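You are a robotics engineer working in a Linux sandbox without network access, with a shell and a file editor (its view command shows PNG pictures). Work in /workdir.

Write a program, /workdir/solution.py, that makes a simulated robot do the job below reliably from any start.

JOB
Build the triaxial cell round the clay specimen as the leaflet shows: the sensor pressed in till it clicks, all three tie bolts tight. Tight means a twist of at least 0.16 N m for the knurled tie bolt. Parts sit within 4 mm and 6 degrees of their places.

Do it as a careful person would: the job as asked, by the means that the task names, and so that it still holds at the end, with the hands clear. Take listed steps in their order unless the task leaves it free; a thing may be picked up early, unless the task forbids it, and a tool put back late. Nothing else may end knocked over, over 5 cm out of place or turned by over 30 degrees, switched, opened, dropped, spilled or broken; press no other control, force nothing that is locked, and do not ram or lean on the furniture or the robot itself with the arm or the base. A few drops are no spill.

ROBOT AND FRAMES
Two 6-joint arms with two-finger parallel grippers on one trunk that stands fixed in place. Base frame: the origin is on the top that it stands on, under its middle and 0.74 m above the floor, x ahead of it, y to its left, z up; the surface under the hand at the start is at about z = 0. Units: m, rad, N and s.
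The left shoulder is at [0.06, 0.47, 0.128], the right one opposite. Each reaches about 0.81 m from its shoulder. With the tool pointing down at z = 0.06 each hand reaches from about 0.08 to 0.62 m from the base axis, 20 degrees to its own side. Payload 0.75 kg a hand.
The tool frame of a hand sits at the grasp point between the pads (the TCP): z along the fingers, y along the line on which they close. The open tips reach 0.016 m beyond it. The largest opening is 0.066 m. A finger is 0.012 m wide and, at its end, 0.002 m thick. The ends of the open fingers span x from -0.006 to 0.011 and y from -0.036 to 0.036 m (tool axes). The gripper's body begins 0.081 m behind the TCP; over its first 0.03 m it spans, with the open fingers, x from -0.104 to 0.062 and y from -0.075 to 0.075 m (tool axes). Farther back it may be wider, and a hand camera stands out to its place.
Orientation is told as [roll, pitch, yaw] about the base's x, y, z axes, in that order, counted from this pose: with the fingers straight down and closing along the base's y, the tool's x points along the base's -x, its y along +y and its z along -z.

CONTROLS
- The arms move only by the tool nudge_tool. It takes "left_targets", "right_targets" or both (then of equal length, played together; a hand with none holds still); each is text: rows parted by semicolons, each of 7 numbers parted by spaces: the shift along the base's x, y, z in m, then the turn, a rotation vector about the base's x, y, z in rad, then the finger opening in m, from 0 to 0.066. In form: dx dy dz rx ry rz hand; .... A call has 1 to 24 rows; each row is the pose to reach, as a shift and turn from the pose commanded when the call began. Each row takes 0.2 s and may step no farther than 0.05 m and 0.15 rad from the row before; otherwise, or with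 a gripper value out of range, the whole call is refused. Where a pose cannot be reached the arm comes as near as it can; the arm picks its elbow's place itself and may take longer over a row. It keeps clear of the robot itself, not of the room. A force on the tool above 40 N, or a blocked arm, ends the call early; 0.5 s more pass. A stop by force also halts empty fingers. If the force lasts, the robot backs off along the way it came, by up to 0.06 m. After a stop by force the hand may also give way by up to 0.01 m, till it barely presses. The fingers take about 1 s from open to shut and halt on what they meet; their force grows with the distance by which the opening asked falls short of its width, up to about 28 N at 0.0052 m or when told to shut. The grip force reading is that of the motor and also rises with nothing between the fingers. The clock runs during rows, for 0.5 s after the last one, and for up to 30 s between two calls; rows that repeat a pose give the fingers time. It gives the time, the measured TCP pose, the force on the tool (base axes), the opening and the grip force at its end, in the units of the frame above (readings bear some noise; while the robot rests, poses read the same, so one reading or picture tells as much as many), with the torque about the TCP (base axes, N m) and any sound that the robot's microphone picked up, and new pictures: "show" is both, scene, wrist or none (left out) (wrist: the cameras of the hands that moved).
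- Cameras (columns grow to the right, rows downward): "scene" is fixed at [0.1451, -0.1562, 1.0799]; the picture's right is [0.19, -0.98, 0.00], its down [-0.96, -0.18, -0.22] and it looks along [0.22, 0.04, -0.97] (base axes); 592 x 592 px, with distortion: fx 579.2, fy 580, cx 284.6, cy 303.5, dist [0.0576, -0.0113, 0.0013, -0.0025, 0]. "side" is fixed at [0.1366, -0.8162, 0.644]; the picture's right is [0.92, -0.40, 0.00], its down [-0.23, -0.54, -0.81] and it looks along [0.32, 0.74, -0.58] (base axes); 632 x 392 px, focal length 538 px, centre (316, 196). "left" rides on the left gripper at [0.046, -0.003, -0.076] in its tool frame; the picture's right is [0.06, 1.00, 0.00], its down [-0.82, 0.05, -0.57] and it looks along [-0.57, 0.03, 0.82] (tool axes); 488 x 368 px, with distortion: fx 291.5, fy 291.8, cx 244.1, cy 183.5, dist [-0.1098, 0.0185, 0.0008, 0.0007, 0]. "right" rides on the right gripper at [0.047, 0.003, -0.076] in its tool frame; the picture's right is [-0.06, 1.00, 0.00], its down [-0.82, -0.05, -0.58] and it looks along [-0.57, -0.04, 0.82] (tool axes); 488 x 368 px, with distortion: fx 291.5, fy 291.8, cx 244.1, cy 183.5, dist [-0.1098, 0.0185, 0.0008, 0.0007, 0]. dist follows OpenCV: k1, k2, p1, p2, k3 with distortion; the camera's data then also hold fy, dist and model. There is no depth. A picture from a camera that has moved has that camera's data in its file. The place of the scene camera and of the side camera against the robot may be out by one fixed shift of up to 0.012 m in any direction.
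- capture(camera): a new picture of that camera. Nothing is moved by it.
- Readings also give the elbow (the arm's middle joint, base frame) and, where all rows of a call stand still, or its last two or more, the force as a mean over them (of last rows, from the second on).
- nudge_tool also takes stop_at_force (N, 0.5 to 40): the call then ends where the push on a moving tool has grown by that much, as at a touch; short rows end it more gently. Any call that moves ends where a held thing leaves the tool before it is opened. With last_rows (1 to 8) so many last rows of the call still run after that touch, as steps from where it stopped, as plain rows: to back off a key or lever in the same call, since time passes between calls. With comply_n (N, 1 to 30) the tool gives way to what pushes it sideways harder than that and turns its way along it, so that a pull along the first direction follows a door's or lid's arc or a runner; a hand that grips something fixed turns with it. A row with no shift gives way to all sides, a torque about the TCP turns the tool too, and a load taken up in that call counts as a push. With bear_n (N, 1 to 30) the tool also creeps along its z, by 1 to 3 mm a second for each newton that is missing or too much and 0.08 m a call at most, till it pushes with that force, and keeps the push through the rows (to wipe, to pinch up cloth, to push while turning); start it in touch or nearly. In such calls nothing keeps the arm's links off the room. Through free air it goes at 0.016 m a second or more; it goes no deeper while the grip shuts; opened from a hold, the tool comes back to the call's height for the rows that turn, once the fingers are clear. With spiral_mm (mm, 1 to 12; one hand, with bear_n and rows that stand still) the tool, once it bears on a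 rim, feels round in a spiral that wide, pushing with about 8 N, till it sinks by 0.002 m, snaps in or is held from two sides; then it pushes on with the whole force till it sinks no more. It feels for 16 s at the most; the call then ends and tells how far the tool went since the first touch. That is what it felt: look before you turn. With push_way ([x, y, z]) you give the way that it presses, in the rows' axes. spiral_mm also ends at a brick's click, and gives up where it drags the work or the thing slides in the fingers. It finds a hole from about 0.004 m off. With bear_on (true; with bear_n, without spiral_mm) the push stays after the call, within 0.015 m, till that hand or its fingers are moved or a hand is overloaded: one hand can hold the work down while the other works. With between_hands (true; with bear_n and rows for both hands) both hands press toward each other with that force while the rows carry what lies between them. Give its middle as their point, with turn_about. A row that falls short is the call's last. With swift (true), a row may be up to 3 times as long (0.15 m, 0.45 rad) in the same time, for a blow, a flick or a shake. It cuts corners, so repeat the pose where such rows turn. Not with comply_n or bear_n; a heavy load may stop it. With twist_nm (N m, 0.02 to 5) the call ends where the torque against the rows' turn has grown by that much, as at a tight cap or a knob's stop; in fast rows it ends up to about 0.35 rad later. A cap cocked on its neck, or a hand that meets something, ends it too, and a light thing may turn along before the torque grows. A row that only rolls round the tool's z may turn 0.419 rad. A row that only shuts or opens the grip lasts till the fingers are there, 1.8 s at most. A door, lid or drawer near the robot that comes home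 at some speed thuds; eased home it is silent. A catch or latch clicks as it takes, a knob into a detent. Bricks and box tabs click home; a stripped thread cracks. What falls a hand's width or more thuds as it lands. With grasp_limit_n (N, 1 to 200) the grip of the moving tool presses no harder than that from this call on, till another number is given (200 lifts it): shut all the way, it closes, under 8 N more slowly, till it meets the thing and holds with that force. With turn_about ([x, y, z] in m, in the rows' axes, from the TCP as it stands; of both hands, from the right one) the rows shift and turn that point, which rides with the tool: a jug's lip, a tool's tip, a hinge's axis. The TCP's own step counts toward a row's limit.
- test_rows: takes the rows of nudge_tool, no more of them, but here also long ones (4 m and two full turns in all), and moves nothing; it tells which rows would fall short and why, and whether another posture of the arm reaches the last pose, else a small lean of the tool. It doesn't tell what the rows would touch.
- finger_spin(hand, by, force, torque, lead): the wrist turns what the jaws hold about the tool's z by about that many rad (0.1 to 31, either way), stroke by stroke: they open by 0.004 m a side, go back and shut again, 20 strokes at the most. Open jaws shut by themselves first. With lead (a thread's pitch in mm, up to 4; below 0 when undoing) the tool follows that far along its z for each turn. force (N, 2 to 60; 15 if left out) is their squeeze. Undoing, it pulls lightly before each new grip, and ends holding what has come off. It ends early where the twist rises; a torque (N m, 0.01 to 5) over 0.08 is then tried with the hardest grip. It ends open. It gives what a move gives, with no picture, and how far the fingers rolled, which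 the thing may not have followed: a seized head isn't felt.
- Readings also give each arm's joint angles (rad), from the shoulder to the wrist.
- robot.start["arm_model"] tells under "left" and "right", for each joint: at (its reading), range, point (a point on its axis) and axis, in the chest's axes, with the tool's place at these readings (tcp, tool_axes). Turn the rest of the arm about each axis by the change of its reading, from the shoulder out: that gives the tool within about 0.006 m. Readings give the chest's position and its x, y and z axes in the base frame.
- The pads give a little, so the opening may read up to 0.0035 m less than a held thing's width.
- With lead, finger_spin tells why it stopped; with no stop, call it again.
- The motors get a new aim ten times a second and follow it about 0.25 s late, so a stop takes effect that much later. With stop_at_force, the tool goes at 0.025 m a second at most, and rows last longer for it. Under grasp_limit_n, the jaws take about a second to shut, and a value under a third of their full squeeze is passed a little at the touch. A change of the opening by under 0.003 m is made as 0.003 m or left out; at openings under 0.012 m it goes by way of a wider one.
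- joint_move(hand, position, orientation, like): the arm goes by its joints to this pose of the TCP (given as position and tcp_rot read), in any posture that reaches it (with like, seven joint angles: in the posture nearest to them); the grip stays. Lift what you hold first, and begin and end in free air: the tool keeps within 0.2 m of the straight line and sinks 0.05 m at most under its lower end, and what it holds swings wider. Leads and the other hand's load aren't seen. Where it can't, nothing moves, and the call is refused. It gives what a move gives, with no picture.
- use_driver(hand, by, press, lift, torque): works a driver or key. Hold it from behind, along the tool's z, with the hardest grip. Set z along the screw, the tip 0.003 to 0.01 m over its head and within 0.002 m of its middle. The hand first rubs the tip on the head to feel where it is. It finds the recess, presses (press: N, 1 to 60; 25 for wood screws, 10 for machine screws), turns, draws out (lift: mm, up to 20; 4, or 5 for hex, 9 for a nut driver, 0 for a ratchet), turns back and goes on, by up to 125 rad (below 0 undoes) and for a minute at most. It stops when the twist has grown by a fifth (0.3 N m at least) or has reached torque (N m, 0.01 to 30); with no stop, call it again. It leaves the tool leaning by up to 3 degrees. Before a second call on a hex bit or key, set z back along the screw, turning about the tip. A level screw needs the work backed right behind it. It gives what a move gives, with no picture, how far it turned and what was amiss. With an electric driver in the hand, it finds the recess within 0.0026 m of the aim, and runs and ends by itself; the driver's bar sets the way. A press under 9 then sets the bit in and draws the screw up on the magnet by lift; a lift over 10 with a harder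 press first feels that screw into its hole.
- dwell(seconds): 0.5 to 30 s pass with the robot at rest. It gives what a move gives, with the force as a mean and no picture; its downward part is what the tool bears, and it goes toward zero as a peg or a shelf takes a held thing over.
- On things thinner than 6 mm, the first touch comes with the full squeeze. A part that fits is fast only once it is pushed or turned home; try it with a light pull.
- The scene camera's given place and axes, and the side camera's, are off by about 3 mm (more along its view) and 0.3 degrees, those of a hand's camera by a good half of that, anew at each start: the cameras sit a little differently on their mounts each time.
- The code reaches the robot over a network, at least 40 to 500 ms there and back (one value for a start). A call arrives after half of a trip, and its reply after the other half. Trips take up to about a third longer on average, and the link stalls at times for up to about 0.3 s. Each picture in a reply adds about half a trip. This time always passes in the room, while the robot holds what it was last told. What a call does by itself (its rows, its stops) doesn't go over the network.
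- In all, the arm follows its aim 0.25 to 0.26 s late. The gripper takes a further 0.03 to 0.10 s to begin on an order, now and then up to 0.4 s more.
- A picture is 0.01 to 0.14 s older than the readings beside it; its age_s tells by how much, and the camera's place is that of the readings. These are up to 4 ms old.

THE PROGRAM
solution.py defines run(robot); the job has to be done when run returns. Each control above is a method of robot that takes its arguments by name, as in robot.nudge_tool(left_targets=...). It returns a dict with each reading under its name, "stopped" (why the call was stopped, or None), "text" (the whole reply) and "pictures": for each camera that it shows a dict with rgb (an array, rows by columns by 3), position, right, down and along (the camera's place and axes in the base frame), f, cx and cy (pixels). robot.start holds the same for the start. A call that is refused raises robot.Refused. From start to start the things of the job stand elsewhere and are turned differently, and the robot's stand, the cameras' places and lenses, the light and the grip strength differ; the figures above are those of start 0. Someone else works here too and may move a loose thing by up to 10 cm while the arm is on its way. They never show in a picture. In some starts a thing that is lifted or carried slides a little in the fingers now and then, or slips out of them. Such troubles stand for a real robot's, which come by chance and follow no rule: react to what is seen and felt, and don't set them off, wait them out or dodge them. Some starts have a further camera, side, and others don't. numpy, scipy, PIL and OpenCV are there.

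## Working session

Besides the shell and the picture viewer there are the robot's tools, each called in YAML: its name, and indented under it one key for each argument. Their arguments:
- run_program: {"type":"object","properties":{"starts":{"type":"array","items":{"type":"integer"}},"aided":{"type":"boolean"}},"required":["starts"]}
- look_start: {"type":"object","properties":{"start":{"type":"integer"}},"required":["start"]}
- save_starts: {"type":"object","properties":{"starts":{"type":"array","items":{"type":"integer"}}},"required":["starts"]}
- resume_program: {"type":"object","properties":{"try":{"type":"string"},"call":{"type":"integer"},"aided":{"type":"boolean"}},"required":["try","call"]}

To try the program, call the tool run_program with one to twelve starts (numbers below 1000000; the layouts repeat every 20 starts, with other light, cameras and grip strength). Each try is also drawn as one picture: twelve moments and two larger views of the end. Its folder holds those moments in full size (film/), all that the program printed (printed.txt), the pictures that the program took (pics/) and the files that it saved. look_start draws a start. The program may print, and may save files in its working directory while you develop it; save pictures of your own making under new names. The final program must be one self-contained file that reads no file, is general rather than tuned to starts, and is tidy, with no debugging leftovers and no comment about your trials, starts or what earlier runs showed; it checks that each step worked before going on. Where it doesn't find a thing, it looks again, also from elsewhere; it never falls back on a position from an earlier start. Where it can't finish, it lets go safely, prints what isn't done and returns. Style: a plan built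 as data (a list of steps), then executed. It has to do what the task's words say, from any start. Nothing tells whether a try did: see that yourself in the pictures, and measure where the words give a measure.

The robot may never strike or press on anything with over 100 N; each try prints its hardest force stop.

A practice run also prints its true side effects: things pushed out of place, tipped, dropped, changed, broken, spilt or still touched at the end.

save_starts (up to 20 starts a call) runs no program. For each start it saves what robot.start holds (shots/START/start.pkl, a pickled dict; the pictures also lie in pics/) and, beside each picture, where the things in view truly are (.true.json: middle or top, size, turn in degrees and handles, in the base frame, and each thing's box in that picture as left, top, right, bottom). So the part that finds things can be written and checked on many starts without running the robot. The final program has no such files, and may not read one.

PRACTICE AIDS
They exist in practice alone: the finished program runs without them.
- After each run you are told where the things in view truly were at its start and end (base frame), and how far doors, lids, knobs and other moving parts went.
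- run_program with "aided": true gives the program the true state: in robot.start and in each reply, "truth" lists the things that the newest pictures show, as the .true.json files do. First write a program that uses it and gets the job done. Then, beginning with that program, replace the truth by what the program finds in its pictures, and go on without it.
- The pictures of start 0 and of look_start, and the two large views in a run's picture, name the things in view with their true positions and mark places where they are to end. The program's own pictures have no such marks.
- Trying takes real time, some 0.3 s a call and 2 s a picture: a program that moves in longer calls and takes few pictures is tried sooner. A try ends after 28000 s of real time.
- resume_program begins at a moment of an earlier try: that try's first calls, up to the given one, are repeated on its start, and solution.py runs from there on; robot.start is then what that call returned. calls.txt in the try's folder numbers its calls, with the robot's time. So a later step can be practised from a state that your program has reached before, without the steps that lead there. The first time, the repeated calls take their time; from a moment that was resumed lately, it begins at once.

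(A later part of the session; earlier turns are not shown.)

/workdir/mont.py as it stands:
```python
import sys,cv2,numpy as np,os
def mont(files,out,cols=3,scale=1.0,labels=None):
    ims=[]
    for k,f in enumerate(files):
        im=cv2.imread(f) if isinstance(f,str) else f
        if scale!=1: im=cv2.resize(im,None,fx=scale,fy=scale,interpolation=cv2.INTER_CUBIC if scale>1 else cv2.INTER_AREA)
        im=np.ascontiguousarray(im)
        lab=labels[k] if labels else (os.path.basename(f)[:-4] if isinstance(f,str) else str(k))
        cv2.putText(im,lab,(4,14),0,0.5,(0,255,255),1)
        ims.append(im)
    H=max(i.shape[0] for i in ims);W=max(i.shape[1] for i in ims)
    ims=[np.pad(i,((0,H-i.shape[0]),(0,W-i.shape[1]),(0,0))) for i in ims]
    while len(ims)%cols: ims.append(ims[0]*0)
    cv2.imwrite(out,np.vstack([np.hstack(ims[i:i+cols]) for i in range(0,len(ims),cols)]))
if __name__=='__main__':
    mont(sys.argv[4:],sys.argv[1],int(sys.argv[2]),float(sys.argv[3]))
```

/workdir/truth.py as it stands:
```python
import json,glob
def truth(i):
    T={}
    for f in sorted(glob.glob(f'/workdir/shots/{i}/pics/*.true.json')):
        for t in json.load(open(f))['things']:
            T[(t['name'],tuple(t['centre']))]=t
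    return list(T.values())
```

```bash
cd /workdir; cat src/g_arms.py src/f_planner.py
```

```text
# ---------------------------------------------------------------- driving the arms

COMPLIANCE = np.array([6.4, 6.4, 2.9, 20, 15, 66]) / 1000
SAG_PER_TORQUE = np.array([0, 2.95, 1.4, 9.5, 7.0, 0]) / 1000
FRICTION_BAND = np.array([2.2, 8.5, 8.0, 2.6, 3.2, 2.8]) / 1000
BAND_PER_TORQUE = np.array([0, 1.35, 0, 0, 0, 0]) / 1000
AIM_SCATTER = np.array([1.5, 1.8, 2.5, 2.5, 2.7, 3.2]) / 1000
AIM_LOW, AIM_HIGH = JOINT_LOW - [0.015, 0.015, 0.2, 0.015, 0.1, 0.015], JOINT_HIGH + 0.015
ROW_SHIFT, ROW_TURN, ROWS_PER_CALL = 0.048, 0.145, 24


def weight_torques(angles):
    """What the arm's own weight asks of each joint."""
    tool, motions = forward(angles)
    elbow = turn(Z, angles[0]) @ turn(Y, angles[1]) @ UPPER_ARM
    wrist, hand = carry(tool, np.array([-HAND_LENGTH * Z, [-0.01, 0, -0.115]]))
    torques = np.zeros(6)
    for centre, weight, joints in ((0.6 * elbow, 7.85, 2), ((elbow + wrist) / 2, 8.34, 4), (hand, 9.81, 6)):
        torques[:joints] -= weight * (motions[:3] - skew(centre) @ motions[3:])[2, :joints]
    return torques


def friction_band(angles):
    return FRICTION_BAND + BAND_PER_TORQUE * np.abs(weight_torques(angles))


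def tool_read_at(hand, angles):
    return shift(SHOULDER[hand]) @ forward(angles)[0]


def gap(first, second):
    """How far apart two frames lie, and by how much they are turned."""
    step = log6(inv(first) @ second)
    return norm(step[:3]), norm(step[3:])


def eased(count):
    """Shares of a way, one for each row, that start and end gently."""
    steps = np.minimum(np.minimum(np.arange(count), np.arange(count)[::-1]) + 0.7, 3)
    return np.cumsum(steps) / steps.sum()


def stray(misses):
    """The largest of some misses, where those in height count less."""
    return norm(misses * [1, 1, 0.45], axis=-1).max()


class Arms:
    """Moves the arms to true poses, making up for the joints' friction, sag and reading errors."""

    def __init__(self, robot, world):
        self.robot, self.world, self.reply = robot, world, robot.start
        self.command, self.heard = {}, ''
        self.jaws = dict.fromkeys(HANDS, WIDE_OPEN)
        self.trim = {hand: np.zeros(6) for hand in HANDS}

    def call(self, control, **arguments):
        try:
            self.reply = reply = getattr(self.robot, control)(**arguments)
        except self.robot.Refused as refusal:
            raise Trouble(f'the robot refused: {refusal}') from refusal
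        self.heard += reply['text'].partition('heard:')[2].partition('\n')[0]
        for hand in HANDS:
            self.world.note_angles(hand, read_angles(reply, hand, [read_tool(reply, hand)]))
            self.world.opening[hand] = reply[f'{hand}_opening']
        return reply

    def picture(self, camera):
        picture = self.robot.capture(camera=camera)['pictures'][camera]
        if camera in HANDS:
            tools = [read_tool(self.reply, camera), read_camera(picture) @ inv(self.world.lens_as_read[camera])]
            self.world.note_angles(camera, read_angles(self.reply, camera, tools))
        return picture

    def resting_aims(self, hand, readings):
        """The commands under which the arm, with its weight and without friction, rests at these readings."""
        return readings - SAG_PER_TORQUE * np.apply_along_axis(weight_torques, -1, readings) + self.trim[hand]

    def anchor(self, hand):
        """Tells an arm to stay where it is, so that its command is known: at first, and after a stop has reset it."""
        self.command[hand] = read_tool(self.reply, hand)
        frame = tool_read_at(hand, np.clip(self.resting_aims(hand, self.world.angles[hand]), AIM_LOW, AIM_HIGH))
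        self.call('joint_move', hand=hand, position=list(frame[:3, 3]), like=list(self.reply[f'{hand}_joint angles']),
                  orientation=list(Rotation.from_matrix(frame[:3, :3] @ FINGERS_DOWN).as_euler('xyz')))
        self.command[hand] = frame

    def send(self, hand, frames, **options):
        """Plays commanded frames as rows; says why they were cut short, if they were."""
        for first in range(0, len(frames), ROWS_PER_CALL):
            chunk, origin = frames[first:first + ROWS_PER_CALL], self.command[hand]
            rows = [np.r_[frame[:3, 3] - origin[:3, 3], log6(frame @ inv(origin))[3:], self.jaws[hand]] for frame in chunk]
            text = ';'.join(' '.join(f'{number:.6f}' for number in row) for row in rows)
            reply = self.call('nudge_tool', **{f'{hand}_targets': text}, **options)
            if reply['stopped'] or 'out of reach' in reply['text']:
                self.anchor(hand)
                return reply['stopped'] or 'out of reach'
            self.command[hand] = chunk[-1]
        return None

    def play(self, hand, aims, **options):
        """Plays commanded joint angles, with rows put in where a step would be too long."""
        frames = [self.command[hand]]
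        for aim in np.clip(aims, AIM_LOW, AIM_HIGH):
            last, frame = frames[-1], tool_read_at(hand, aim)
            count = int(np.max(np.divide(gap(last, frame), (ROW_SHIFT, ROW_TURN)))) + 1
            frames += [last @ exp6(log6(inv(last) @ frame) * (k + 1) / count) for k in range(count)]
        return self.send(hand, frames[1:], **options)

    def follow(self, hand, tools, **options):
        """Takes the tool through true frames, one for each row, as far as the arm reaches."""
        readings = self.world.angles_for(hand, np.array(tools))
        count = np.cumprod(((readings > AIM_LOW) & (readings < AIM_HIGH)).all(1)).sum()
        stopped = self.drive(hand, readings[:count], **options) if count else None
        return stopped or ('out of reach' if count < len(tools) else None)

    def drive(self, hand, readings, free=True, **options):
        """Takes the joints through readings, one for each row. In free air it learns from what is left over."""
        path = np.vstack([self.world.angles[hand], readings])
        way = np.clip(np.diff(path, axis=0) / 0.0005, -1, 1) * (np.ptp(path, axis=0) > 0.0012)
        rest, push = self.resting_aims(hand, path), way * [friction_band(angles) for angles in readings]
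        aims = [rest[0] + push[0]] if len(readings) > 1 else []
        stopped = self.play(hand, aims + list(rest[1:] + push) + [rest[-1] + push[-1]] * 2 + [rest[-1]], **options)
        if free and not stopped:
            left_over = np.clip(path[-1] - self.world.angles[hand], -0.015, 0.015) * np.abs(way[-1])
            learned = np.where(np.abs(left_over) > 2.2 * AIM_SCATTER, 0.6, 0.25) * left_over
            self.trim[hand] = np.clip(self.trim[hand] + learned, -0.025, 0.025)
        return stopped

    def line(self, hand, goal, step=0.01, **options):
        """Goes to a frame in a straight line, by about that much in each row."""
        start = self.world.tool(hand)
        way = log6(inv(start) @ goal)
        count = int(max(norm(way[:3]) / step, norm(way[3:]) / 0.07)) + 1
        return self.follow(hand, [start @ exp6(way * share) for share in eased(count)], **options)

    def circle(self, hand, axis, grasp, angle, step=0.016, **options):
        """Goes round an axis, from a grasp given in that axis's frame."""
        def tools(shares):
            return axis @ rigid(turn(Z, angle * shares)) @ grasp

        length = joint_length(np.diff(self.world.angles_for(hand, tools(np.linspace(0, 1, 20))), axis=0)).sum()
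        return self.follow(hand, tools(eased(int(length / step) + 4)), **options)

    def settle(self, hand, goal, within, points=PAD * Z):
        """Corrects the arm in free air till points that ride with the tool are where the goal puts them."""
        for _ in range(3):
            if stray(carry(self.world.tool(hand), points) - carry(goal, points)) < within or self.line(hand, goal, 0.007):
                return

    def push(self, hand, force, point):
        """Leans the joints so that the tool bears with a force on a point that it touches, and eases off again."""
        angles = self.world.angles[hand]
        give = COMPLIANCE * (forward(angles)[1].T @ np.r_[force, np.cross(point - SHOULDER[hand], force)])
        give += np.clip(give / 0.01, -1, 1) * friction_band(angles)
        shares = np.array([0.2, 0.4, 0.6, 0.8, 1, 1, 1, 1, 0.6, 0.3, 0.1])
        return self.play(hand, self.resting_aims(hand, angles) + np.outer(shares, give))

    def grip(self, hand, opening, **options):
        self.jaws[hand] = opening
        return self.send(hand, [self.command[hand]] * 2, **options)


# ---------------------------------------------------------------- choosing poses and ways

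BODY_MARGIN, ARM_MARGIN, WAY_MARGIN = 5 * MM, 12 * MM, 20 * MM
LINE_OF_SIGHT = np.array([0, -0.15, 1]) / np.hypot(0.15, 1)
GRASP_TILTS, GRASP_SPINS = np.radians(np.arange(-150, 151, 7.5)), np.radians(np.arange(0, 360, 10))
TIP_GAP, STAND_OFF, LIFT = 1.5 * MM, 70 * MM, 50 * MM
Choice = namedtuple('Choice', 'cost hand grasp width opening')


def release_opening(shape):
    return min(shape.grip.width + 14 * MM, WIDE_OPEN)


def joint_length(steps):
    """About how far, in metres, the hand goes in these steps of the joints."""
    return norm(steps * [0.45, 0.45, 0.35, 0.17, 0.2, 0.13], axis=-1)


class Planner:
    """Tells which poses an arm can take, and finds ways between them."""

    def __init__(self, world):
        self.world = world
        self.tried = {hand: [] for hand in HANDS}       # a second attempt is better made with another grasp

    def ease(self, hand, tools):
        """How far, in rad, the nearest joint is from its end. A stretched arm is unsteady, so the elbow counts less."""
        angles = self.world.angles_for(hand, tools)
        return np.minimum((angles - JOINT_LOW) / [1, 1, 3, 1, 1, 1], JOINT_HIGH - angles).min(-1)

    def balls(self, hand, tools=None):
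        """An arm and its load as centres and radii, where it is or at these tool frames."""
        world, load = self.world, self.world.held(hand)
        tools = world.tool(hand)[None] if tools is None else tools
        links = robot_links(hand, tools, world.opening[hand])
        if load:
            points = carry(tools @ world.value[load], skin(world.shape[load]))
            links.append((points, np.zeros(points.shape[1])))
        return (np.vstack([centres.reshape(-1, 3) for centres, _ in links]),
                np.concatenate([np.tile(radii, len(tools)) for _, radii in links]))

    def clearance(self, hand, tools, opening, ignore=(), other_arm=None, table=True):
        """For each tool frame, the room that the arm and its load have; the bulkier links are asked for more."""
        world, load = self.world, self.world.held(hand)
        solids, links = world.solids(ignore), robot_links(hand, tools, opening)
        margins = [0, 0] + [BODY_MARGIN] * len(HAND_BALLS) + [ARM_MARGIN] * 2
        if load and load not in ignore:
            links.append((carry(tools @ world.value[load], skin(world.shape[load])), 0))
            margins.append(0)
        room = np.full(tools.shape[:-2], 0.06)
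        for (centres, radii), margin in zip(links, margins):
            distance = solids.distance(centres)
            if table or margin:
                distance = np.minimum(distance, centres[..., 2])
            if other_arm:
                apart = (cdist(centres.reshape(-1, 3), other_arm[0]) - other_arm[1]).min(1)
                distance = np.minimum(distance, apart.reshape(distance.shape) - ARM_MARGIN)
            room = np.minimum(room, (distance - radii).min(-1) - margin)
        return room

    def stops(self, hand, end, room):
        """Joint angles for one end of a way, followed by those of places with room above and beside it."""
        angle, radius, height, heading, tilt, roll = to_polar(hand, end)
        tools = from_polar(hand, [
            (angle + aside / radius, max(radius - pull, 0.2), height + rise, heading, tilt * share, roll * share)
            for rise in (0.02, 0.07, 0.12, 0.18, 0.25, 0.32) for pull in (-0.06, 0, 0.07, 0.16, 0.26)
            for aside, share in ((0, 1), (0, 0.4), (-0.08, 1), (0.08, 1))])
        tools = tools[self.ease(hand, tools) > 0.06]
        return self.world.angles_for(hand, np.vstack([end[None], tools[room(tools) > WAY_MARGIN]]))

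    def route(self, hand, goal, margin=WAY_MARGIN):
        """A short one of many ways up, across and down that keeps clear, as joint angles row by row."""
        world, other_arm = self.world, self.balls(OTHER[hand])
        ends = np.array([world.tool(hand), goal])

        def room(tools):
            return self.clearance(hand, tools, world.opening[hand], other_arm=other_arm)

        @cache
        def is_clear(start, end):
            angles = np.linspace(start, end, int(joint_length(np.subtract(end, start)) / 0.015) + 2)
            near_ends = end_room[:, None] + 0.2 * joint_length(angles - np.array([[first[0]], [last[0]]]))
            return (room(world.tools_at(hand, angles)) >= np.minimum(near_ends.min(0), margin)).all()

        end_room = room(ends) - 1.5 * MM
        if end_room[1] < 0 or self.ease(hand, goal) < 0:
            raise Trouble(f'the {hand} arm cannot be where it is needed')
        first, last = (self.stops(hand, end, room) for end in ends)
        lengths = joint_length(first - first[0])[:, None] + joint_length(first[:, None] - last) + joint_length(last - last[0])
        ranks = np.unique(np.geomspace(1, lengths.size, 700).astype(int)) - 1
        for index in np.argsort(lengths, axis=None)[ranks]:
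            corners = [tuple(angles) for angles in (first[0], first[index // len(last)], last[index % len(last)], last[0])]
            if is_clear(*corners[:2]) and is_clear(*corners[2:]) and is_clear(*corners[1:3]):
                return self.paced(hand, np.array(corners))
        raise Trouble(f'the {hand} arm has no clear way')

    def paced(self, hand, corners):
        """Rows along a way: short ones at its corners and where there is little room, since the arm trails behind."""
        marks = np.r_[0, np.cumsum(joint_length(np.diff(corners, axis=0)) + 1e-9)]
        along = np.linspace(0, marks[-1], int(marks[-1] / 0.008) + 2)

        def angles_at(places):
            return np.transpose([np.interp(places, marks, joint) for joint in corners.T])

        room = self.clearance(hand, self.world.tools_at(hand, angles_at(along)), self.world.opening[hand])
        steps = np.clip(np.minimum(0.65 * room, np.sqrt(0.02 * np.abs(along[:, None] - marks).min(1))), 0.008, 0.04)
        rows = np.r_[0, np.cumsum(2 * np.diff(along) / (steps[1:] + steps[:-1]))]
        return angles_at(np.interp(np.linspace(0, rows[-1], int(rows[-1]) + 2)[1:], rows, along))

    def viewpoints(self, hand, target, distances, lowest=0.0):
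        """Tool frames in reach from which the hand's camera looks at a point."""
        headings, tilts, distances = (grid.ravel() for grid in np.meshgrid(
            np.radians(np.arange(0, 360, 15)), np.radians(np.arange(-30, 41, 10)), distances))
        eye, axes = self.world.value[hand, 'lens'], attitude(headings, tilts)
        sights = eye[:3, 3] + distances[:, None] * (eye[:3, :3] @ LINE_OF_SIGHT)
        tools = rigid(axes, target - np.einsum('nij,nj->ni', axes, sights))
        radius = norm((tools[:, :3, 3] - SHOULDER[hand])[:, :2], axis=1)
        return tools[(self.ease(hand, tools) > 0.1) & (tools[:, 2, 3] > lowest) & (radius > 0.2)]

    def first_clear(self, hand, tools, costs, other_arm, room=WAY_MARGIN + 5 * MM):
        """The cheapest of these tool frames that has room."""
        order = np.argsort(costs)
        for batch in np.array_split(order, len(order) // 20 + 1):
            clear = self.clearance(hand, tools[batch], WIDE_OPEN, other_arm=other_arm) > room if len(batch) else []
            if np.any(clear):
                return tools[batch[clear][0]]
        raise Trouble(f'the {hand} hand has no place to look from')

    def grasps(self, name, pose):
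        """Tool frames in a part's frame, by place along its axis, by tilt and by spin about its axis."""
        grip = self.world.shape[name].grip
        if is_lying(pose):
            tilts, spins = GRASP_TILTS, GRASP_SPINS + bearing(pose[2])
            heights = np.array([[grip.height]] + [[height] for height, _ in grip.others])
        else:
            tilts, spins = GRASP_TILTS[np.abs(GRASP_TILTS) < 1.4], GRASP_SPINS
            lowest = grip.floor + TIP_GAP + 6.2 * MM * (np.cos(tilts) + np.abs(np.sin(tilts)))
            heights = np.maximum(grip.height, lowest)[None]
        return rigid(attitude(spins, tilts[:, None]), heights[..., None, None] * Z) @ shift(-PAD * Z)

    def bother(self, hand, name, tools, offsets, opening):
        """What speaks against gripping a part with these tool frames, backing off from there and moving by the offsets."""
        stages = np.array([tools, tools @ shift(-0.035 * Z), tools @ shift(-STAND_OFF * Z)] + [shift(way) @ tools for way in offsets])
        ease = self.ease(hand, stages).min(0)
        cost = np.full(ease.shape, np.inf)
        able = (ease > 0.02) & (np.abs(tools[..., 2, 1]) < 0.12) & (tools[..., 2, 2] < -0.2)
        if able.any():
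            room = self.clearance(hand, stages[:, able], opening, ignore=[name], table=False).min(0)
            polars = to_polar(hand, tools[able])
            cost[able] = np.where(room > 2 * MM, 0, np.inf) + 3 * np.exp(-room / 0.007) + 2 * np.exp(-ease[able] / 0.08) \
                + polars[:, 4] ** 2 + 0.03 * polars[:, 3] ** 2
            for tried in self.tried[hand]:
                cost[able] += 3 * np.exp(-(((tools[able] - tried) * [1.4, 1.4, 1.4, 30]) ** 2).sum((1, 2)))
        return cost

    def can_turn(self, hand, name, tools):
        able = (self.ease(hand, tools) > 0.06) & (tools[..., 2, 2] < -0.5)
        if able.any():
            able[able] = self.clearance(hand, tools[able], release_opening(self.world.shape[name]), [name], table=False) > 2.5 * MM
        return able

    def arcs(self, hand, name, tools):
        """For tool frames all round an upright part, through how many rad the hand can turn it clockwise."""
        able = self.can_turn(hand, name, tools)
        reached = np.cumprod([np.roll(able, k, axis=-1) for k in range(len(GRASP_SPINS))], axis=0)
        return GRASP_SPINS[1] * reached[1:].sum(0)

    def swing(self, hand, name, axis, grasp, most):
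        """Through how many rad the arm can take a grasp clockwise round an axis."""
        tools = axis @ rigid(turn(Z, -np.arange(0.05, most, 0.05))) @ grasp
        return 0.05 * np.cumprod(self.can_turn(hand, name, tools)).sum()

    def placing(self, hand, name, tools, approach, turning):
        """What speaks against ending with tool frames that lie all round a part; turning weighs the arc that is left."""
        cost = self.bother(hand, name, tools, approach, release_opening(self.world.shape[name]))
        return cost + turning / (self.arcs(hand, name, tools) + 0.01) if turning else cost

    def looks_alike(self, name, seat, turns):
        """Whether a part may sit on its seat turned by these angles."""
        return np.abs(wrap(turns, 2 * np.pi / (1 if is_lying(seat) else self.world.shape[name].symmetry or 36))) < 0.01

    def endings(self, name, pose, seat, approach, turning=0):
        """For each hand and each grasp of a part, the least that speaks against ending with it on a seat."""
        tools, allowed = seat @ self.grasps(name, pose), self.looks_alike(name, seat, GRASP_SPINS - GRASP_SPINS[:, None])
        return {hand: np.where(allowed, self.placing(hand, name, tools, approach, turning)[..., None, :], np.inf).min(-1)
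                for hand in HANDS}

    def choose(self, name, pose, endings=None):
        """The best hand, grasp and opening to take a part from a pose. The usual place and a wide opening are liked best."""
        grip, choices = self.world.shape[name].grip, []
        widths = [grip.width] + [width for _, width in grip.others]
        for place, (grasps, width) in enumerate(zip(self.grasps(name, pose), widths)):
            for hand, (narrow, spare) in itertools.product(HANDS, enumerate((22 * MM, 11 * MM))):
                opening = min(width + spare, WIDE_OPEN)
                costs = self.bother(hand, name, pose @ grasps, [LIFT * Z], opening) + narrow + 0.5 * place
                costs += endings[hand][place] if endings else 0
                choices.append(Choice(costs.min(), hand, grasps.reshape(-1, 4, 4)[costs.argmin()], width, opening))
        return min(choices, key=lambda choice: choice.cost)

    def best_turn(self, name, seat, approach, turning):
        """How best to turn a held part about its axis on its seat."""
        tools = seat @ rigid(turn(Z, GRASP_SPINS)) @ inv(self.world.value[name])
        costs = self.placing(self.world.holder[name], name, tools, approach, turning)
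        costs[~self.looks_alike(name, seat, GRASP_SPINS)] = np.inf
        if costs.min() == np.inf:
            raise Trouble(f'the {name} cannot be set down the way it is held')
        return rigid(turn(Z, GRASP_SPINS[costs.argmin()]))

    def choose_for_turning(self, name, seat):
        """The best hand and first grasp for strokes round a part while it sinks to its seat, and their arc."""
        shape, poses = self.world.shape[name], (self.world.pose(name), seat)
        grasps = self.grasps(name, seat)[0]
        costs = np.array([np.maximum(*(self.placing(hand, name, pose @ grasps, [], 4) for pose in poses)) for hand in HANDS])
        if costs.min() == np.inf:
            raise Trouble(f'no hand can turn the {name}')
        side, tilt, spin = np.unravel_index(costs.argmin(), costs.shape)
        choice = Choice(costs.min(), HANDS[side], grasps[tilt, spin], shape.grip.width, release_opening(shape))
        return choice, min(self.swing(choice.hand, name, pose, choice.grasp, 6) for pose in poses)

    def stopover(self, name, endings):
        """A grasp and a place on the table such that a part put down there can be taken on to its seat."""
        pose, best = self.world.pose(name), (np.inf, None, None)
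        least = self.choose(name, pose).cost
        places = table_grid(0.04, (0.12, -0.4), (0.5, 0.4))
        room = self.world.solids([name]).distance(places + 0.02 * Z, 0.15)
        reach = np.max([norm(places - SHOULDER[hand] * (X + Y), axis=1) for hand in HANDS], axis=0)
        rest = np.eye(4)
        if is_lying(pose):
            rest = lying_frame(self.world.shape[name])
            rest = rest @ rigid(turn(Z, bearing(rest[2]) - bearing(pose[2])))
        for place in places[np.argsort(0.2 * reach - room)[:45:3]]:
            for heading in np.radians(np.arange(0, 360, 45) if is_lying(pose) else [0]):
                spot = rigid(turn(Z, heading), place) @ rest
                onward = self.choose(name, spot, endings)
                if least + onward.cost < best[0]:
                    first = self.choose(name, pose, self.endings(name, pose, spot, [LIFT * Z]))
                    best = min(best, (first.cost + onward.cost, first, spot), key=lambda option: option[0])
            if best[0] < least + 4 or least == np.inf:
                break
        if best[0] == np.inf:
            raise Trouble(f'no hand can bring the {name} to its place')
        return best[1:]
```

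```bash
cd /workdir; cat src/d_world.py src/e_eyes.py
```

```text
# ---------------------------------------------------------------- the filter

SLACK = spread(0.6, 2.0)


class World:
    """What is known of the parts and of the robot's errors: named blocks of six numbers, filtered."""

    def __init__(self, start):
        self.value, self.block, self.cov = {}, {}, np.zeros((0, 0))
        self.shape, self.holder = {}, {}
        self.angles, self.opening, self.lens_as_read = {}, {}, {}
        for hand in HANDS:
            tool = read_tool(start, hand)
            self.lens_as_read[hand] = inv(tool) @ read_camera(start['pictures'][hand])
            self.angles[hand] = read_angles(start, hand, [tool])
            self.opening[hand] = start[f'{hand}_opening']
            self.put((hand, 'mount'), shift(SHOULDER[hand]), spread(6, 6))
            self.put((hand, 'joints'), np.zeros(6), np.array([12, 10, 10, 40, 30, 45]) / 1000)
            self.put((hand, 'slack'), np.eye(4), SLACK)
            self.put((hand, 'lens'), self.lens_as_read[hand], spread(1.5, 4))
        self.put('scene', read_camera(start['pictures']['scene']), spread(7, 5))

    def put(self, name, value, sigma):
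        """Starts a block afresh."""
        if name not in self.block:
            self.block[name] = slice(len(self.cov), len(self.cov) + 6)
            self.cov = np.pad(self.cov, (0, 6))
        self.value[name] = value
        self.cov[self.block[name]] = self.cov[:, self.block[name]] = 0
        self.loosen(name, sigma)

    def loosen(self, name, sigma):
        self.cov[self.block[name], self.block[name]] += np.diag(sigma ** 2)

    def add(self, name, shape, pose, sigma, holder=None):
        self.shape[name], self.holder[name] = shape, holder
        self.put(name, pose, sigma)

    def forget(self, name):
        self.shape.pop(name, None)
        self.holder[name] = None

    def note_angles(self, hand, angles):
        """Takes in a reading; the farther the arm has gone, the more of its slack is new."""
        kept = np.exp(-norm(angles - self.angles[hand]) / 0.4) * 0.93
        name = hand, 'slack'
        self.value[name] = exp6(kept * log6(self.value[name]))
        self.cov[self.block[name]] *= kept
        self.cov[:, self.block[name]] *= kept
        self.loosen(name, SLACK * np.sqrt(1 - kept ** 2))
        self.angles[hand] = angles

    def chain(self, name, parent=None):
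        """The frame of a block on top of its parent, and its motion for each number of the state."""
        frame, slope = parent or (np.eye(4), np.zeros((6, len(self.cov))))
        frame, slope = frame @ self.value[name], slope.copy()
        slope[:, self.block[name]] += adjoint(frame)
        return frame, slope

    def chain_tool(self, hand):
        mount, slope = self.chain((hand, 'mount'))
        tool, motions = forward(self.angles[hand] + self.value[hand, 'joints'])
        slope[:, self.block[hand, 'joints']] = adjoint(mount) @ motions
        return self.chain((hand, 'slack'), (mount @ tool, slope))

    def chain_camera(self, camera):
        return self.chain((camera, 'lens'), self.chain_tool(camera)) if camera in HANDS else self.chain(camera)

    def chain_holder(self, holder):
        return holder and (self.chain_tool(holder) if holder in HANDS else self.chain_part(holder))

    def chain_part(self, name):
        return self.chain(name, self.chain_holder(self.holder[name]))

    def tool(self, hand):
        return self.chain_tool(hand)[0]

    def camera(self, camera):
        return self.chain_camera(camera)[0]

    def pose(self, name):
        return self.chain_part(name)[0]

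    def held(self, hand):
        return next((name for name, holder in self.holder.items() if holder == hand), None)

    def in_hand(self, name):
        return self.holder[name] in HANDS

    def solids(self, but=()):
        """The fixtures and the parts that are not in a hand."""
        return Solids([(FIXTURES, np.eye(4))] + [(shape, self.pose(name)) for name, shape in self.shape.items()
                                                 if name not in but and not self.in_hand(name)])

    def angles_for(self, hand, tools):
        """The joint readings at which the tool truly has these frames."""
        nominal = inv(self.value[hand, 'mount']) @ tools @ inv(self.value[hand, 'slack'])
        return inverse(nominal) - self.value[hand, 'joints']

    def tools_at(self, hand, readings):
        nominal = np.array([forward(angles + self.value[hand, 'joints'])[0] for angles in readings])
        return self.value[hand, 'mount'] @ nominal @ self.value[hand, 'slack']

    def seen_from(self, camera, name):
        """A part's frame in a camera's, and its motion in its own axes for each number of the state."""
        (eye, eye_slope), (pose, slope) = self.chain_camera(camera), self.chain_part(name)
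        return inv(eye) @ pose, adjoint(inv(pose)) @ (slope - eye_slope)

    def hand_over(self, name, holder):
        """From now on the part rides with this hand or this other part, or with nothing."""
        pose, slope = self.chain_part(name)
        parent, parent_slope = self.chain_holder(holder) or (np.eye(4), 0)
        change = np.eye(len(self.cov))
        change[self.block[name]] = adjoint(inv(pose)) @ (slope - parent_slope)
        self.cov = change @ self.cov @ change.T
        self.value[name], self.holder[name] = inv(parent) @ pose, holder

    def grasp(self, name, hand):
        """The fingers have shut on a part: its axis now lies midway between them."""
        self.hand_over(name, hand)
        self.loosen(name, spread([1, 1, 0.4], [12, 12, 8]))
        points = self.shape[name].grip.height * Z + [[0, 0, 0], [0, 0, 0.03]]

        def miss_and_slope():
            across = self.value[name][1, :3]
            slope = np.zeros((2, len(self.cov)))
            slope[:, self.block[name]] = np.c_[[across] * 2, np.cross(points, across)]
            return -carry(self.value[name], points)[:, 1], slope
        self.update(miss_and_slope, np.diag(np.array([0.25, 0.6]) ** -2) / MM ** 2)

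    def update(self, miss_and_slope, weight, pull=0):
        """An iterated Kalman update. The function gives what the state misses a measurement by, and its slope."""
        before, step = dict(self.value), np.zeros(len(self.cov))
        for _ in range(2):
            miss, slope = miss_and_slope()
            gain = self.cov @ slope.T @ inv(weight @ slope @ self.cov @ slope.T + np.eye(len(miss)))
            step = gain @ (weight @ (miss + slope @ step) + pull)
            for name, value in before.items():
                part = step[self.block[name]]
                self.value[name] = value + part if value.ndim == 1 else value @ exp6(part)
        self.cov -= gain @ weight @ slope @ self.cov
        self.cov = (self.cov + self.cov.T) / 2


# ---------------------------------------------------------------- following and finding the parts

TABLE_LOW, TABLE_HIGH = np.array([-0.06, -0.62]), np.array([0.78, 0.58])
SCENERY = ('rack', 'leaflet')
LEEWAY, SLIDE = np.diag(spread(1.0, 8) ** 2), np.diag(spread([4, 0, 4], [0, 70, 0]) ** 2)
PAD = 10 * MM       # from the tool's origin to the middle of the pads
SHOVE = spread([0.6, 0.6, 0], [0, 0, 8])


def table_grid(step, low=TABLE_LOW, high=TABLE_HIGH):
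    x, y = np.meshgrid(*(np.arange(first, last, step) for first, last in zip(low, high)))
    return np.c_[x.ravel(), y.ravel(), np.zeros(x.size)]


def lying_frame(shape):
    """A turned part at rest on its side, with its axis along x."""
    ends = np.array([(height, part.radius) for part in shape.drums for height in (part.low, part.high)])
    middle = (ends[:, 0].min() + ends[:, 0].max()) / 2
    slopes = np.linspace(-0.12, 0.12, 49)[:, None]
    heights = (ends[:, 1] * np.cos(slopes) - (ends[:, 0] - middle) * np.sin(slopes)).max(1)
    return rigid(turn(Y, np.pi / 2 - slopes[heights.argmin(), 0]), heights.min() * Z) @ shift(-middle * Z)


def resting_frames(shape, lying):
    """The ways in which a shape may rest, each with its first spot over the origin."""
    rest = lying_frame(shape) if lying else np.eye(4)
    rest = shift(-carry(rest, shape.spots[0].point)[0] * (X + Y)) @ rest
    sector = 2 * np.pi / (1 if lying else shape.symmetry or 360)
    return rigid(turn(Z, np.arange(0, sector - 1e-3, np.radians(10 if lying else 4)))) @ rest


def resting_spread(pose, millimetres, milliradians, tipping=1.0):
    """The doubt in a resting part's pose, in its own axes: along the table and about the vertical, little else."""
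    upward = np.abs(pose[2, :3])
    return spread(millimetres * (1 - upward ** 2) + 0.15, milliradians * upward ** 2 + tipping)


class Eyes:
    """Takes pictures and puts what they show into the filter."""

    def __init__(self, world, arms):
        self.world, self.arms = world, arms
        self.table_colour, self.missed = {}, Counter()

    def view(self, camera):
        world, view = self.world, View(camera, self.arms.picture(camera))
        view.angles = world.angles.get(camera)
        inward = inv(world.camera(camera))
        for hand in HANDS:
            links = robot_links(hand, world.tool(hand), world.opening[hand], np.arange(16, -72, -4))
            for centres, radii in links[:2] if hand == camera else links:
                view.block_out(carry(inward, centres), radii, 6 if hand == camera else 3)
        grid = table_grid(0.012, (0.05, -0.55), (0.55, 0.45))
        rays = carry(inward, grid)
        rays = rays[view.shows(rays) & (norm(rays, axis=1) < 2.2 * world.camera(camera)[2, 3])]
        rays = rays[~self.screens(view).hide(rays, np.zeros(3), 8 * MM)]
        if len(rays) > 40:
            self.table_colour[camera] = np.median(view.at(view.colours, view.project(rays)), axis=0)
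        view.table = self.table_colour.setdefault(camera, np.median(view.colours, axis=(0, 1)))
        return view

    def screens(self, view, but=None):
        inward = inv(self.world.camera(view.camera))
        return Solids([(FIXTURES, inward)] + [(shape, inward @ self.world.pose(name))
                                              for name, shape in self.world.shape.items() if name != but])

    def take_in(self, view, name, fit):
        def miss_and_slope():
            frame, slope = self.world.seen_from(view.camera, name)
            return log6(inv(frame) @ fit.frame), slope
        self.world.update(miss_and_slope, fit.weight, fit.pull)

    def best_fit(self, view, name, guess, cov):
        """Fits a part near a guess. A held one may have slid between the pads."""
        world = self.world
        fitter = Fitter(view, world.shape[name], self.screens(view, name))
        fit = fitter.fit(guess, cov + LEEWAY)
        if fit and fit.support < 0.7 and world.in_hand(name):
            pads = adjoint(inv(world.value[name]) @ shift(PAD * Z))
            slid = fitter.fit(guess, cov + LEEWAY + pads @ SLIDE @ pads.T)
            if slid and slid.count > 40 and slid.support > max(fit.support + 0.2, 0.62):
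                return slid
        return fit

    def track(self, view, name):
        """Refines a part from a picture. Says True if it is there, False if it is not, None if it cannot be told."""
        world = self.world
        guess, slope = world.seen_from(view.camera, name)
        cov = slope @ world.cov @ slope.T
        fit = view.resolves(guess[:3, 3]) and self.best_fit(view, name, guess, cov)
        if not fit:
            return None
        if fit.support < (0.5 if fit.colour > 0.15 or world.holder[name] else 0.7):
            return False
        if fit.colour < 0.15 and fit.count < 60:
            return None
        pull = fit.weight @ log6(inv(guess) @ fit.frame) + fit.pull
        weight = fit.weight + inv(LEEWAY) / 100
        if pull @ np.linalg.solve(weight + weight @ cov @ weight, pull) > 30:
            if fit.support < 0.62 or fit.count < 30 or world.holder[name] == 'base':
                return False
            if name == 'base' and view.camera in HANDS:
                world.loosen((view.camera, 'slack'), 2 * SLACK)
                world.loosen(name, SHOVE)
            else:
                world.loosen(name, np.abs(log6(inv(guess) @ fit.frame)))
        self.take_in(view, name, fit)
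        return True

    def check_slots(self, view):
        """The rim of the head plate fits however it is turned, so its slots are searched for by themselves."""
        world = self.world
        angle = Fitter(view, HEAD, self.screens(view, 'head')).better_turn(world.seen_from(view.camera, 'head')[0])
        if angle:
            world.value['head'] = world.value['head'] @ rigid(turn(Z, angle))
            world.loosen('head', spread(0, [0, 0, 15]))
            self.track(view, 'head')

    def look(self, camera):
        """A picture, and for each known part whether it was seen in its place."""
        view = self.view(camera)
        view.seen = {name: self.track(view, name) for name in SHAPES if name in self.world.shape and name not in SCENERY}
        for name, seen in view.seen.items():
            self.missed[name] = 0 if seen else self.missed[name] + (seen is False)
        if view.seen.get('head') and camera in HANDS:
            self.check_slots(view)
        return view

    def free_cells(self, name, cells):
        """Those places on the table or the rack's plate where a loose part could rest."""
        world = self.world
        if 'leaflet' in world.shape and name != 'leaflet':
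            x, y, _ = carry(inv(world.pose('leaflet')), cells).T
            cells = cells[(y < -0.005) | (np.abs(x) > 0.215 + 0.2 * y)]
        if 'rack' in world.shape:
            on_rack = Solids([(RACK, world.pose('rack'))]).distance(cells + 4 * MM * Z) < 6 * MM
            cells = np.vstack([cells, cells[on_rack] + RACK_TOP * MM * Z])
        return cells[world.solids([name]).distance(cells + 12 * MM * Z, 0.02) > 6 * MM]

    def likely_poses(self, view, name, lying, near=None, most=15):
        """The resting poses at which the spots of a part best have their colours."""
        shape, inward = SHAPES[name], inv(self.world.camera(view.camera))
        rests, step = resting_frames(shape, lying), 3 * MM * (3 if name == 'leaflet' else 1)
        offsets = carry(rests, np.array([spot.point for spot in shape.spots]))
        cells = self.free_cells(name, table_grid(step) if near is None else table_grid(step, near[:2] - 0.14, near[:2] + 0.14))
        points = carry(inward, cells + offsets[0, 0])
        first = view.likeness(shape.spots[0].colour, view.project(points)) * view.shows(points) * view.resolves(points)
        likely, kept = np.flatnonzero(first > 0.25), []
        for batch in np.array_split(likely, len(likely) * len(rests) // 100000 + 1):
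            cell, rest = np.repeat(batch, len(rests)), np.tile(np.arange(len(rests)), len(batch))
            lost = 1 - first[cell]
            for k, spot in enumerate(shape.spots[1:], 1):
                points = carry(inward, cells[cell] + offsets[rest, k])
                lost = lost + np.where(view.shows(points), 1 - view.likeness(spot.colour, view.project(points)), 0.5)
                keep = lost < 0.55 * k + 1
                cell, rest, lost = cell[keep], rest[keep], lost[keep]
            keep = np.argsort(lost)[:5000]
            kept.append((cell[keep], rest[keep], lost[keep]))
        cell, rest, lost = map(np.concatenate, zip(*kept))
        poses = []
        while len(cell) and len(poses) < most:
            best = lost.argmin()
            poses.append((1 - lost[best] / len(shape.spots), shift(cells[cell[best]]) @ rests[rest[best]]))
            keep = norm(cells[cell] - cells[cell[best]], axis=1) > 4 * step
            cell, rest, lost = cell[keep], rest[keep], lost[keep]
        return poses

    def recall(self, views):
        """Goes through pictures, setting the arm back in the filter to where it was for each."""
        now = dict(self.world.angles)
        for view in views:
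            if view.camera in HANDS:
                self.world.note_angles(view.camera, view.angles)
            yield view
        for hand in HANDS:
            self.world.note_angles(hand, now[hand])

    def evidence(self, view, name, pose):
        """How much a picture speaks for a part resting about there, or against it; and the pose that fits."""
        eye = self.world.camera(view.camera)
        doubt = resting_spread(pose, 9 if name == 'leaflet' else 3, 50) + spread(3 * eye[2, 3], 3)
        fit = Fitter(view, SHAPES[name], self.screens(view, name)).fit(inv(eye) @ pose, np.diag(doubt ** 2))
        if fit is None or not view.resolves(fit.frame[:3, 3]):
            return 0, pose
        foot = carry(eye @ fit.frame @ inv(pose), pose[:3, 3])[0]
        foot = eye[:3, 3] + (foot - eye[:3, 3]) * (pose[2, 3] - eye[2, 3]) / (foot[2] - eye[2, 3])
        return (fit.support * np.sqrt(fit.colour) - 0.45) * min(1, fit.count / 25), rigid(pose[:3, :3], foot)

    def find(self, name, views, ways, hints=()):
        """Looks for a part, upright or lying as the ways allow, and enters it anew if the pictures agree on a place."""
        candidates, poses, near = [], [], hints[0][:3, 3] if hints else None
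        for view in self.recall(views):
            guesses = [guess for lying in ways for guess in self.likely_poses(view, name, lying, near)]
            for likeness, pose in guesses + [(1, hint) for hint in hints]:
                evidence, pose = self.evidence(view, name, pose)
                candidates.append((likeness * (evidence + 0.45), pose))
        for _, pose in sorted(candidates, key=lambda candidate: -candidate[0]):
            if len(poses) < 12 and all(norm((pose - other)[:3, 3]) > 7 * MM for other in poses):
                poses.append(pose)
        sums = np.sum([[self.evidence(view, name, pose)[0] for pose in poses] for view in self.recall(views)], axis=0)
        if not poses or sums.max() < 0.1:
            return False
        pose = poses[sums.argmax()]
        turning = 100 if SHAPES[name].symmetry or is_lying(pose) else 0
        self.world.add(name, SHAPES[name], pose, resting_spread(pose, 12 if len(views) == 1 else 4, turning))
        self.missed[name] = 0
        return any([self.track(view, name) for view in self.recall(views)]) or self.world.forget(name)
```

```bash
cd /workdir; cat tails/log.py tails/dev.py mk dk; cat dv.py | head -120
```

```text
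import pickle as _pk, time as _time
class Logged:
    def __init__(s, robot, n0=0):
        s.robot, s.start, s.Refused, s.log, s.n = robot, robot.start, robot.Refused, [], n0
        s.log.append((n0, 'start', {}, s.strip(robot.start)))
    def strip(s, r):
        r = dict(r); r['pictures'] = {c: {k: v for k, v in p.items() if k != 'rgb'} for c, p in r.get('pictures', {}).items()}
        return r
    def __getattr__(s, name):
        def call(**kw):
            s.n += 1
            r = getattr(s.robot, name)(**kw)
            s.log.append((s.n, name, kw, s.strip(r)))
            if r.get('time_s', 0) > CFG.get('cap', 3300): raise RuntimeError('TIME CAP')
            return r
        return call
    def dump(s):
        _pk.dump(s.log, open('log.pkl', 'wb'))
import os as _os, traceback as _tb, sys as _sys
np.set_printoptions(precision=1, suppress=True, linewidth=200)
_OUT = open('dev.txt', 'w')
def P(*a):
    _print(*a, file=_OUT, flush=True)
_print = print
def print(*a):
    _print(*a); P('!!!', *a)
def lean(frame): return np.arccos(np.clip(frame[2, 2], -1, 1))
def _wrap(cls, name, after=None, before=None):
    f = getattr(cls, name)
    def g(self, *a, **k):
        if before: before(self, *a, **k)
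        r = f(self, *a, **k)
        if after: after(self, r, *a, **k)
        return r
    setattr(cls, name, g)
_LOOKS = []
def _look(self, view, camera):
    n = self.arms.robot.n
    _LOOKS.append((n, camera, dict(view.seen), {k: self.world.seen_from(camera, k)[0] for k in self.world.shape}, _pk.dumps(self._before)))
    bad = [k for k, s in view.seen.items() if s is False]
    P(f'  {n} look {camera} ok:', ''.join(k[0] + k[-1] + ' ' for k, s in view.seen.items() if s), 'BAD' * bool(bad), *bad)
_v = Eyes.view
def _view(self, camera):
    v = _v(self, camera); self._before = dict(self.world.__dict__, shape=list(self.world.shape), value=dict(self.world.value), cov=self.world.cov.astype(np.float32), angles=dict(self.world.angles), holder=dict(self.world.holder)); return v
Eyes.view = _view
_wrap(Eyes, 'look', _look)
def _follow(self, r, hand, tools, free=True, **k):
    tools = self.world.tools_at(hand, tools)
    d = (self.world.tool(hand) - tools[-1])[:3, 3] * 1000
    P(f'  {self.robot.n} move {hand[0]} {len(tools)} rows t={self.reply["time_s"]:.0f} miss', d, *(['tz %.2f' % self.reply[hand + '_wrist_torque'][2]] if k.get('free') is False or not free else []), r or '', *[l for l in self.reply['text'].split('\n') if 'heard' in l])
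_wrap(Arms, 'drive', _follow)
_wrap(Arms, 'grip', lambda self, r, hand, opening, **k: P(f'  {self.robot.n} grip {hand[0]} {opening*1000:.0f} ->', self.reply[hand + '_opening'] * 1000, self.reply[hand + '_gripper_force'], r or ''))
_wrap(Arms, 'circle', before=lambda self, hand, axis, grasp, angle, *a, **k: P('     circle %.2f' % angle, k.get('twist_nm', '')))
def _see(self, r, name, cameras):
    st = self._step; pose = self.world.pose(name)
    P('     offset', name, self.misses(name, self.seat(st))[0] * 1000, 'lean %.1f' % np.degrees(lean(pose)), '' if r else 'UNSEEN')
_wrap(Job, 'see', _see)
_wrap(Job, 'reach_for', before=lambda self, name, choice: P('TAKE', name, choice.hand, 'cost %.1f o%.0f' % (choice.cost, choice.opening * 1000), np.degrees(to_polar(choice.hand, self.world.pose(name) @ choice.grasp)[3:5])))
_wrap(Job, 'take', lambda self, r, step, choice: P('     in hand vs plan', log6(choice.grasp @ self.world.value[step.part]) * 1000))
_wrap(Planner, 'choose_for_turning', lambda self, r, *a: P('     ARC %.2f' % r[1]))
_wrap(Job, 'lower', before=lambda self, *a: P('     LOWER'))
_wrap(Job, 'find_again', lambda self, r, name, *a: P('     FOUND', name, self.world.pose(name)[:3, 3] * 1000, 'lean %.0f' % np.degrees(lean(self.world.pose(name)))), lambda self, name, *a: print('find again', name, self.arms.robot.n))
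def _save(job, robot, k):
    _pk.dump((k, {**job.world.__dict__, 'shape': list(job.world.shape)}, {a: b for a, b in job.arms.__dict__.items() if a not in ('robot', 'world', 'reply')},
              {a: b for a, b in job.eyes.__dict__.items() if a not in ('arms', 'world', '_before')}, {a: b for a, b in job.__dict__.items() if a not in ('arms', 'world', 'eyes', 'planner', 'works', '_step')}), open(f'state_{robot.n}.pkl', 'wb'))
def _restore(robot, path):
    k, w, a, e, j = _pk.load(open(path, 'rb'))
    class _R: start = robot.start
    _W = World.__init__; World.__init__ = lambda s, start: s.__dict__.update(w, shape={n: SHAPES[n] for n in w['shape']})
    job = Job(robot); World.__init__ = _W
    job.arms.__dict__.update(a); job.eyes.__dict__.update(e); job.__dict__.update(j)
    robot.n = int(path.split('_')[-1][:-4])
    return job, k
def run(robot):
    robot = Logged(robot); cfg = CFG; calls = []
    try:
        if 'state' in cfg:
            job, first = _restore(robot, '/workdir/runs/' + cfg['state'])
        else:
            job, first = Job(robot), 0
            job.survey()
        for k, st in list(enumerate(plan()))[first:cfg.get('last', 99)]:
            job.arms.call('dwell', seconds=0.5); _save(job, robot, k); job._step = st
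            P('STEP', k, st.work, st.part, 'call', robot.n, 'cpu %.0f' % _time.process_time(), 'mem', __import__('resource').getrusage(0).ru_maxrss // 1024); calls.append(robot.n)
            if not job.carry_out(st):
                print('GAVE UP', st.work, st.part); break
        for hand in HANDS: job.park(hand)
        job.arms.call('dwell', seconds=0.5); _save(job, robot, k + 1)
        P('END', {n: (inv(job.world.pose('base')) @ job.world.pose(n))[:3, 3] * 1000 for n in job.world.shape if job.world.holder[n]})
    except Exception:
        print(_tb.format_exc()[-600:])
    finally:
        _print('calls', *calls, robot.n)
        robot.dump(); _pk.dump(_LOOKS, open('looks.pkl', 'wb'))
#!/bin/bash
# ./mk "dict(...)" [tail]
echo "CFG = ${1:-dict()}" > tails/cfg.py; python3 build.py tails/log.py tails/cfg.py tails/dev.py $2
#!/bin/bash
# very compact log: ./dk run from to
./dl "$@" | sed -e 's/ [0-9]* [lr] [0-9]*@[0-9]* \[[^]]*\] \(tz [-0-9.]* \)\?|//g; s/offset [a-z]* \?[123]\? /o/g; s/ lean /~/g; s/ (the readings are from after the stop)//g; s/the force on the tool passed its limit/FORCE/g; s/\[ /[/g; s/ \]/]/g; s/ |/|/g'
"""offline helpers"""
import os;os.environ['OPENBLAS_NUM_THREADS']='1'
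from core import *
import core,pickle,time,json,glob
from mont import mont
from truth import truth
np.set_printoptions(precision=1,suppress=True,linewidth=200)
NM={'triaxial cell base':'base','porous stone':'stone','clay specimen':'clay','loading cap':'cap','clear tube':'tube','head plate':'head','loading ram':'ram','pressure sensor':'sensor','knurled tie bolt':'bolt','bolt rack':'rack','leaflet':'leaflet'}
def true_poses(Tr):
    out={};cnt={}
    for t in Tr:
        if t['name'] not in NM: continue
        k=NM[t['name']];R=turn(Z,np.radians(t['yaw']));p=np.array(t['centre'],float)
        if k=='sensor': R=R@turn(X,np.pi/2)
        else: p[2]=t['foot_top_z'][0]
        if k=='base': p=p+R@[0,.0265,0]
        if k=='rack': p=p+R@[0,.042,0]
        if k=='leaflet': p=p+R@[0,-.0965,0]
        if k in('stone','bolt'): cnt[k]=cnt.get(k,0)+1;k+=' %d'%cnt[k]
        out[k]=rigid(R,p)
    return out
def err(name,pose,TP):
    c=[(norm((pose-M)[:2,3]),M) for k,M in TP.items() if k.split()[0]==name.split()[0]]
    if not c: return np.full(4,np.nan)
    M=min(c,key=lambda c:c[0])[1];s=SHAPES[name].symmetry
    yaw=wrap(bearing(pose[:3,2])-bearing(M[:3,2])) if name=='sensor' else wrap(bearing(pose[:3,0])-bearing(M[:3,0]),2*np.pi/s) if s else 0
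    return np.r_[(pose-M)[:3,3]*1000,np.degrees(yaw)]
def draw(view,world,sc=1,eyes=None):
    im=cv2.resize(view.rgb[...,::-1].astype(np.uint8),None,fx=sc,fy=sc,interpolation=cv2.INTER_CUBIC);e=eyes or Eyes(world,None)
    for n in world.shape:
        fr=world.seen_from(view.camera,n)[0];o=Fitter(view,world.shape[n],e.screens(view,n)).visible(fr)
        col={True:(0,255,0),False:(0,0,255),None:(255,0,255)}[getattr(view,'seen',{}).get(n,True)]
        for u in view.project(carry(fr,o.points)): cv2.circle(im,tuple(np.round(((u+.5)*sc-.5)*16).astype(int)),10,col,-1,cv2.LINE_AA,4)
    return im
class Still:
    def __init__(s,pics): s.pics=pics
    def picture(s,c): return s.pics[c]
def load(run):
    L=pickle.load(open(f'runs/{run}/log.pkl','rb'));files=sorted(glob.glob(f'runs/{run}/pics/*.png'),key=lambda f:int(f.split('/')[-1].split('_')[0]));files=[f for f in files if '/000_' not in f];k=0
    for n,name,kw,r in L:
        if name=='capture': r['pictures'][kw['camera']]['file']=files[k];assert kw['camera'] in files[k];k+=1
    return L
class Replay(Arms):
    """steps through a log up to each next capture"""
    def __init__(s,run):
        s.L=load(run);s.start=s.reply=s.L[0][3];s.world=World(s.start);s.robot=s;s.k=0
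    def next(s):
        while s.k+1<len(s.L):
            s.k+=1;n,name,kw,r=s.L[s.k]
            if name=='capture': return kw['camera']
            if 'left_position' in r: s.take_in(r)
    def capture(s,camera):
        r=s.L[s.k][3];p=r['pictures'][camera];return {'pictures':{camera:dict(p,rgb=cv2.imread(p['file'])[...,::-1])}}
SW=[r.split('/')[1] for r in sorted(glob.glob('runs/01[01]_*'))]
def rel(w,TP,thr=1.2):
    N=[n for n in w.shape if n not in SCENERY];E=np.array([err(n,w.pose(n),TP) for n in N]);P=np.array([w.pose(n)[:2,3]*1000 for n in N]);ok=np.isfinite(E[:,0])&(norm(E[:,:2]-np.nanmedian(E[:,:2],0),axis=1)<12)
    A=np.zeros((len(N),2,3));A[:,0,0]=A[:,1,1]=1;A[:,0,2]=-P[:,1];A[:,1,2]=P[:,0];x=np.linalg.lstsq(A[ok].reshape(-1,3),E[ok,:2].ravel(),rcond=None)[0];R=E[:,:2]-A@x
    return 'rms %.2f '%np.sqrt((R[ok]**2).mean())+' '.join('%s(%.0f %.0f)'%(n,*r) for n,r in zip(N,R) if not norm(r)<thr*1.4)+' yaw '+' '.join('%s %.1f'%(n[:2],e[3]-np.degrees(x[2])) for n,e in zip(N,E) if n in('base','head','sensor'))
def looks(run):
    L={n:r for n,name,kw,r in load(run) if name=='capture'};out={}
    for n,cam,seen,frames,st in pickle.load(open(f'runs/{run}/looks.pkl','rb')): out[n]=(cam,seen,frames,st,L[n])
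    return out
def relook(entry):
    """world as it was before the look, eyes, view"""
    cam,seen,frames,st,r=entry;d=pickle.loads(st);w=World.__new__(World);w.__dict__.update(d,shape={n:SHAPES[n] for n in d['shape']},cov=d['cov'].astype(float))
    p=r['pictures'][cam];e=Eyes(w,Still({cam:dict(p,rgb=cv2.imread(p['file'])[...,::-1])}));return w,e,e.view(cam)
def show(run,ns,cols=3,sc=1.3,crop=None,raw=False,redo=False,out='v/a.png'):
    K=looks(run);ims=[];ns=[n for n in ns if n in K]
    for n in ns:
        cam,seen,frames,st,r=K[n];w,e,v=relook(K[n])
        if redo: v=e.look(cam);frames={k:w.seen_from(cam,k)[0] for k in w.shape};seen=v.seen
        im=cv2.resize(v.rgb[...,::-1].astype(np.uint8),None,fx=sc,fy=sc,interpolation=cv2.INTER_CUBIC)
        for k,fr in frames.items():
            if raw or k not in w.shape or k in SCENERY: continue
            o=Fitter(v,SHAPES[k],e.screens(v,k)).visible(fr);col={True:(0,255,0),False:(0,0,255),None:(255,0,255)}[seen.get(k)]
            for u in v.project(carry(fr,o.points)): cv2.circle(im,tuple(np.round(((u+.5)*sc-.5)*16).astype(int)),9,col,-1,cv2.LINE_AA,4)
        if crop:
            k,z,size=crop;u=v.project(carry(frames[k],np.array([z if np.ndim(z) else [0,0,z]])*MM))[0];im=cv2.getRectSubPix(im,(int(size*sc),)*2,tuple(map(float,(u+.5)*sc-.5)))
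        ims.append(im)
    mont(ims,out,cols,1,[f'{n} {K[n][0]}' for n in ns])
def moves(run,state=None):
    """per nudge: hand, q before, commanded angles of each row, q after, kwargs, reply"""
    L=pickle.load(open(f'runs/{run}/log.pkl','rb'));last=L[0][3];cmd={h:read_tool(last,h) for h in HANDS};out=[]
    if state: cmd=pickle.load(open('runs/'+state,'rb'))[2]['command']
    ang=lambda r,h:read_angles(r,h,[read_tool(r,h)])
    for n,name,kw,r in L[1:]:
        if 'left_position' not in r: continue
        if name=='joint_move': cmd[kw['hand']]=read_tool({'x_position':kw['position'],'x_tcp_rot':kw['orientation']},'x')
        if name=='nudge_tool':
            h='left' if 'left_targets' in kw else 'right';R=np.array([x.split() for x in kw[h+'_targets'].split(';')],float)
            F=rigid(Rotation.from_rotvec(R[:,3:6]).as_matrix()@cmd[h][:3,:3],cmd[h][:3,3]+R[:,:3]);cmd[h]=F[-1]
            if r['stopped'] or 'out of reach' in r['text']: cmd[h]=read_tool(r,h)
            out.append((n,h,ang(last,h),inverse(shift(-SHOULDER[h])@F),ang(r,h),kw,r))
        last=r
    return out
```

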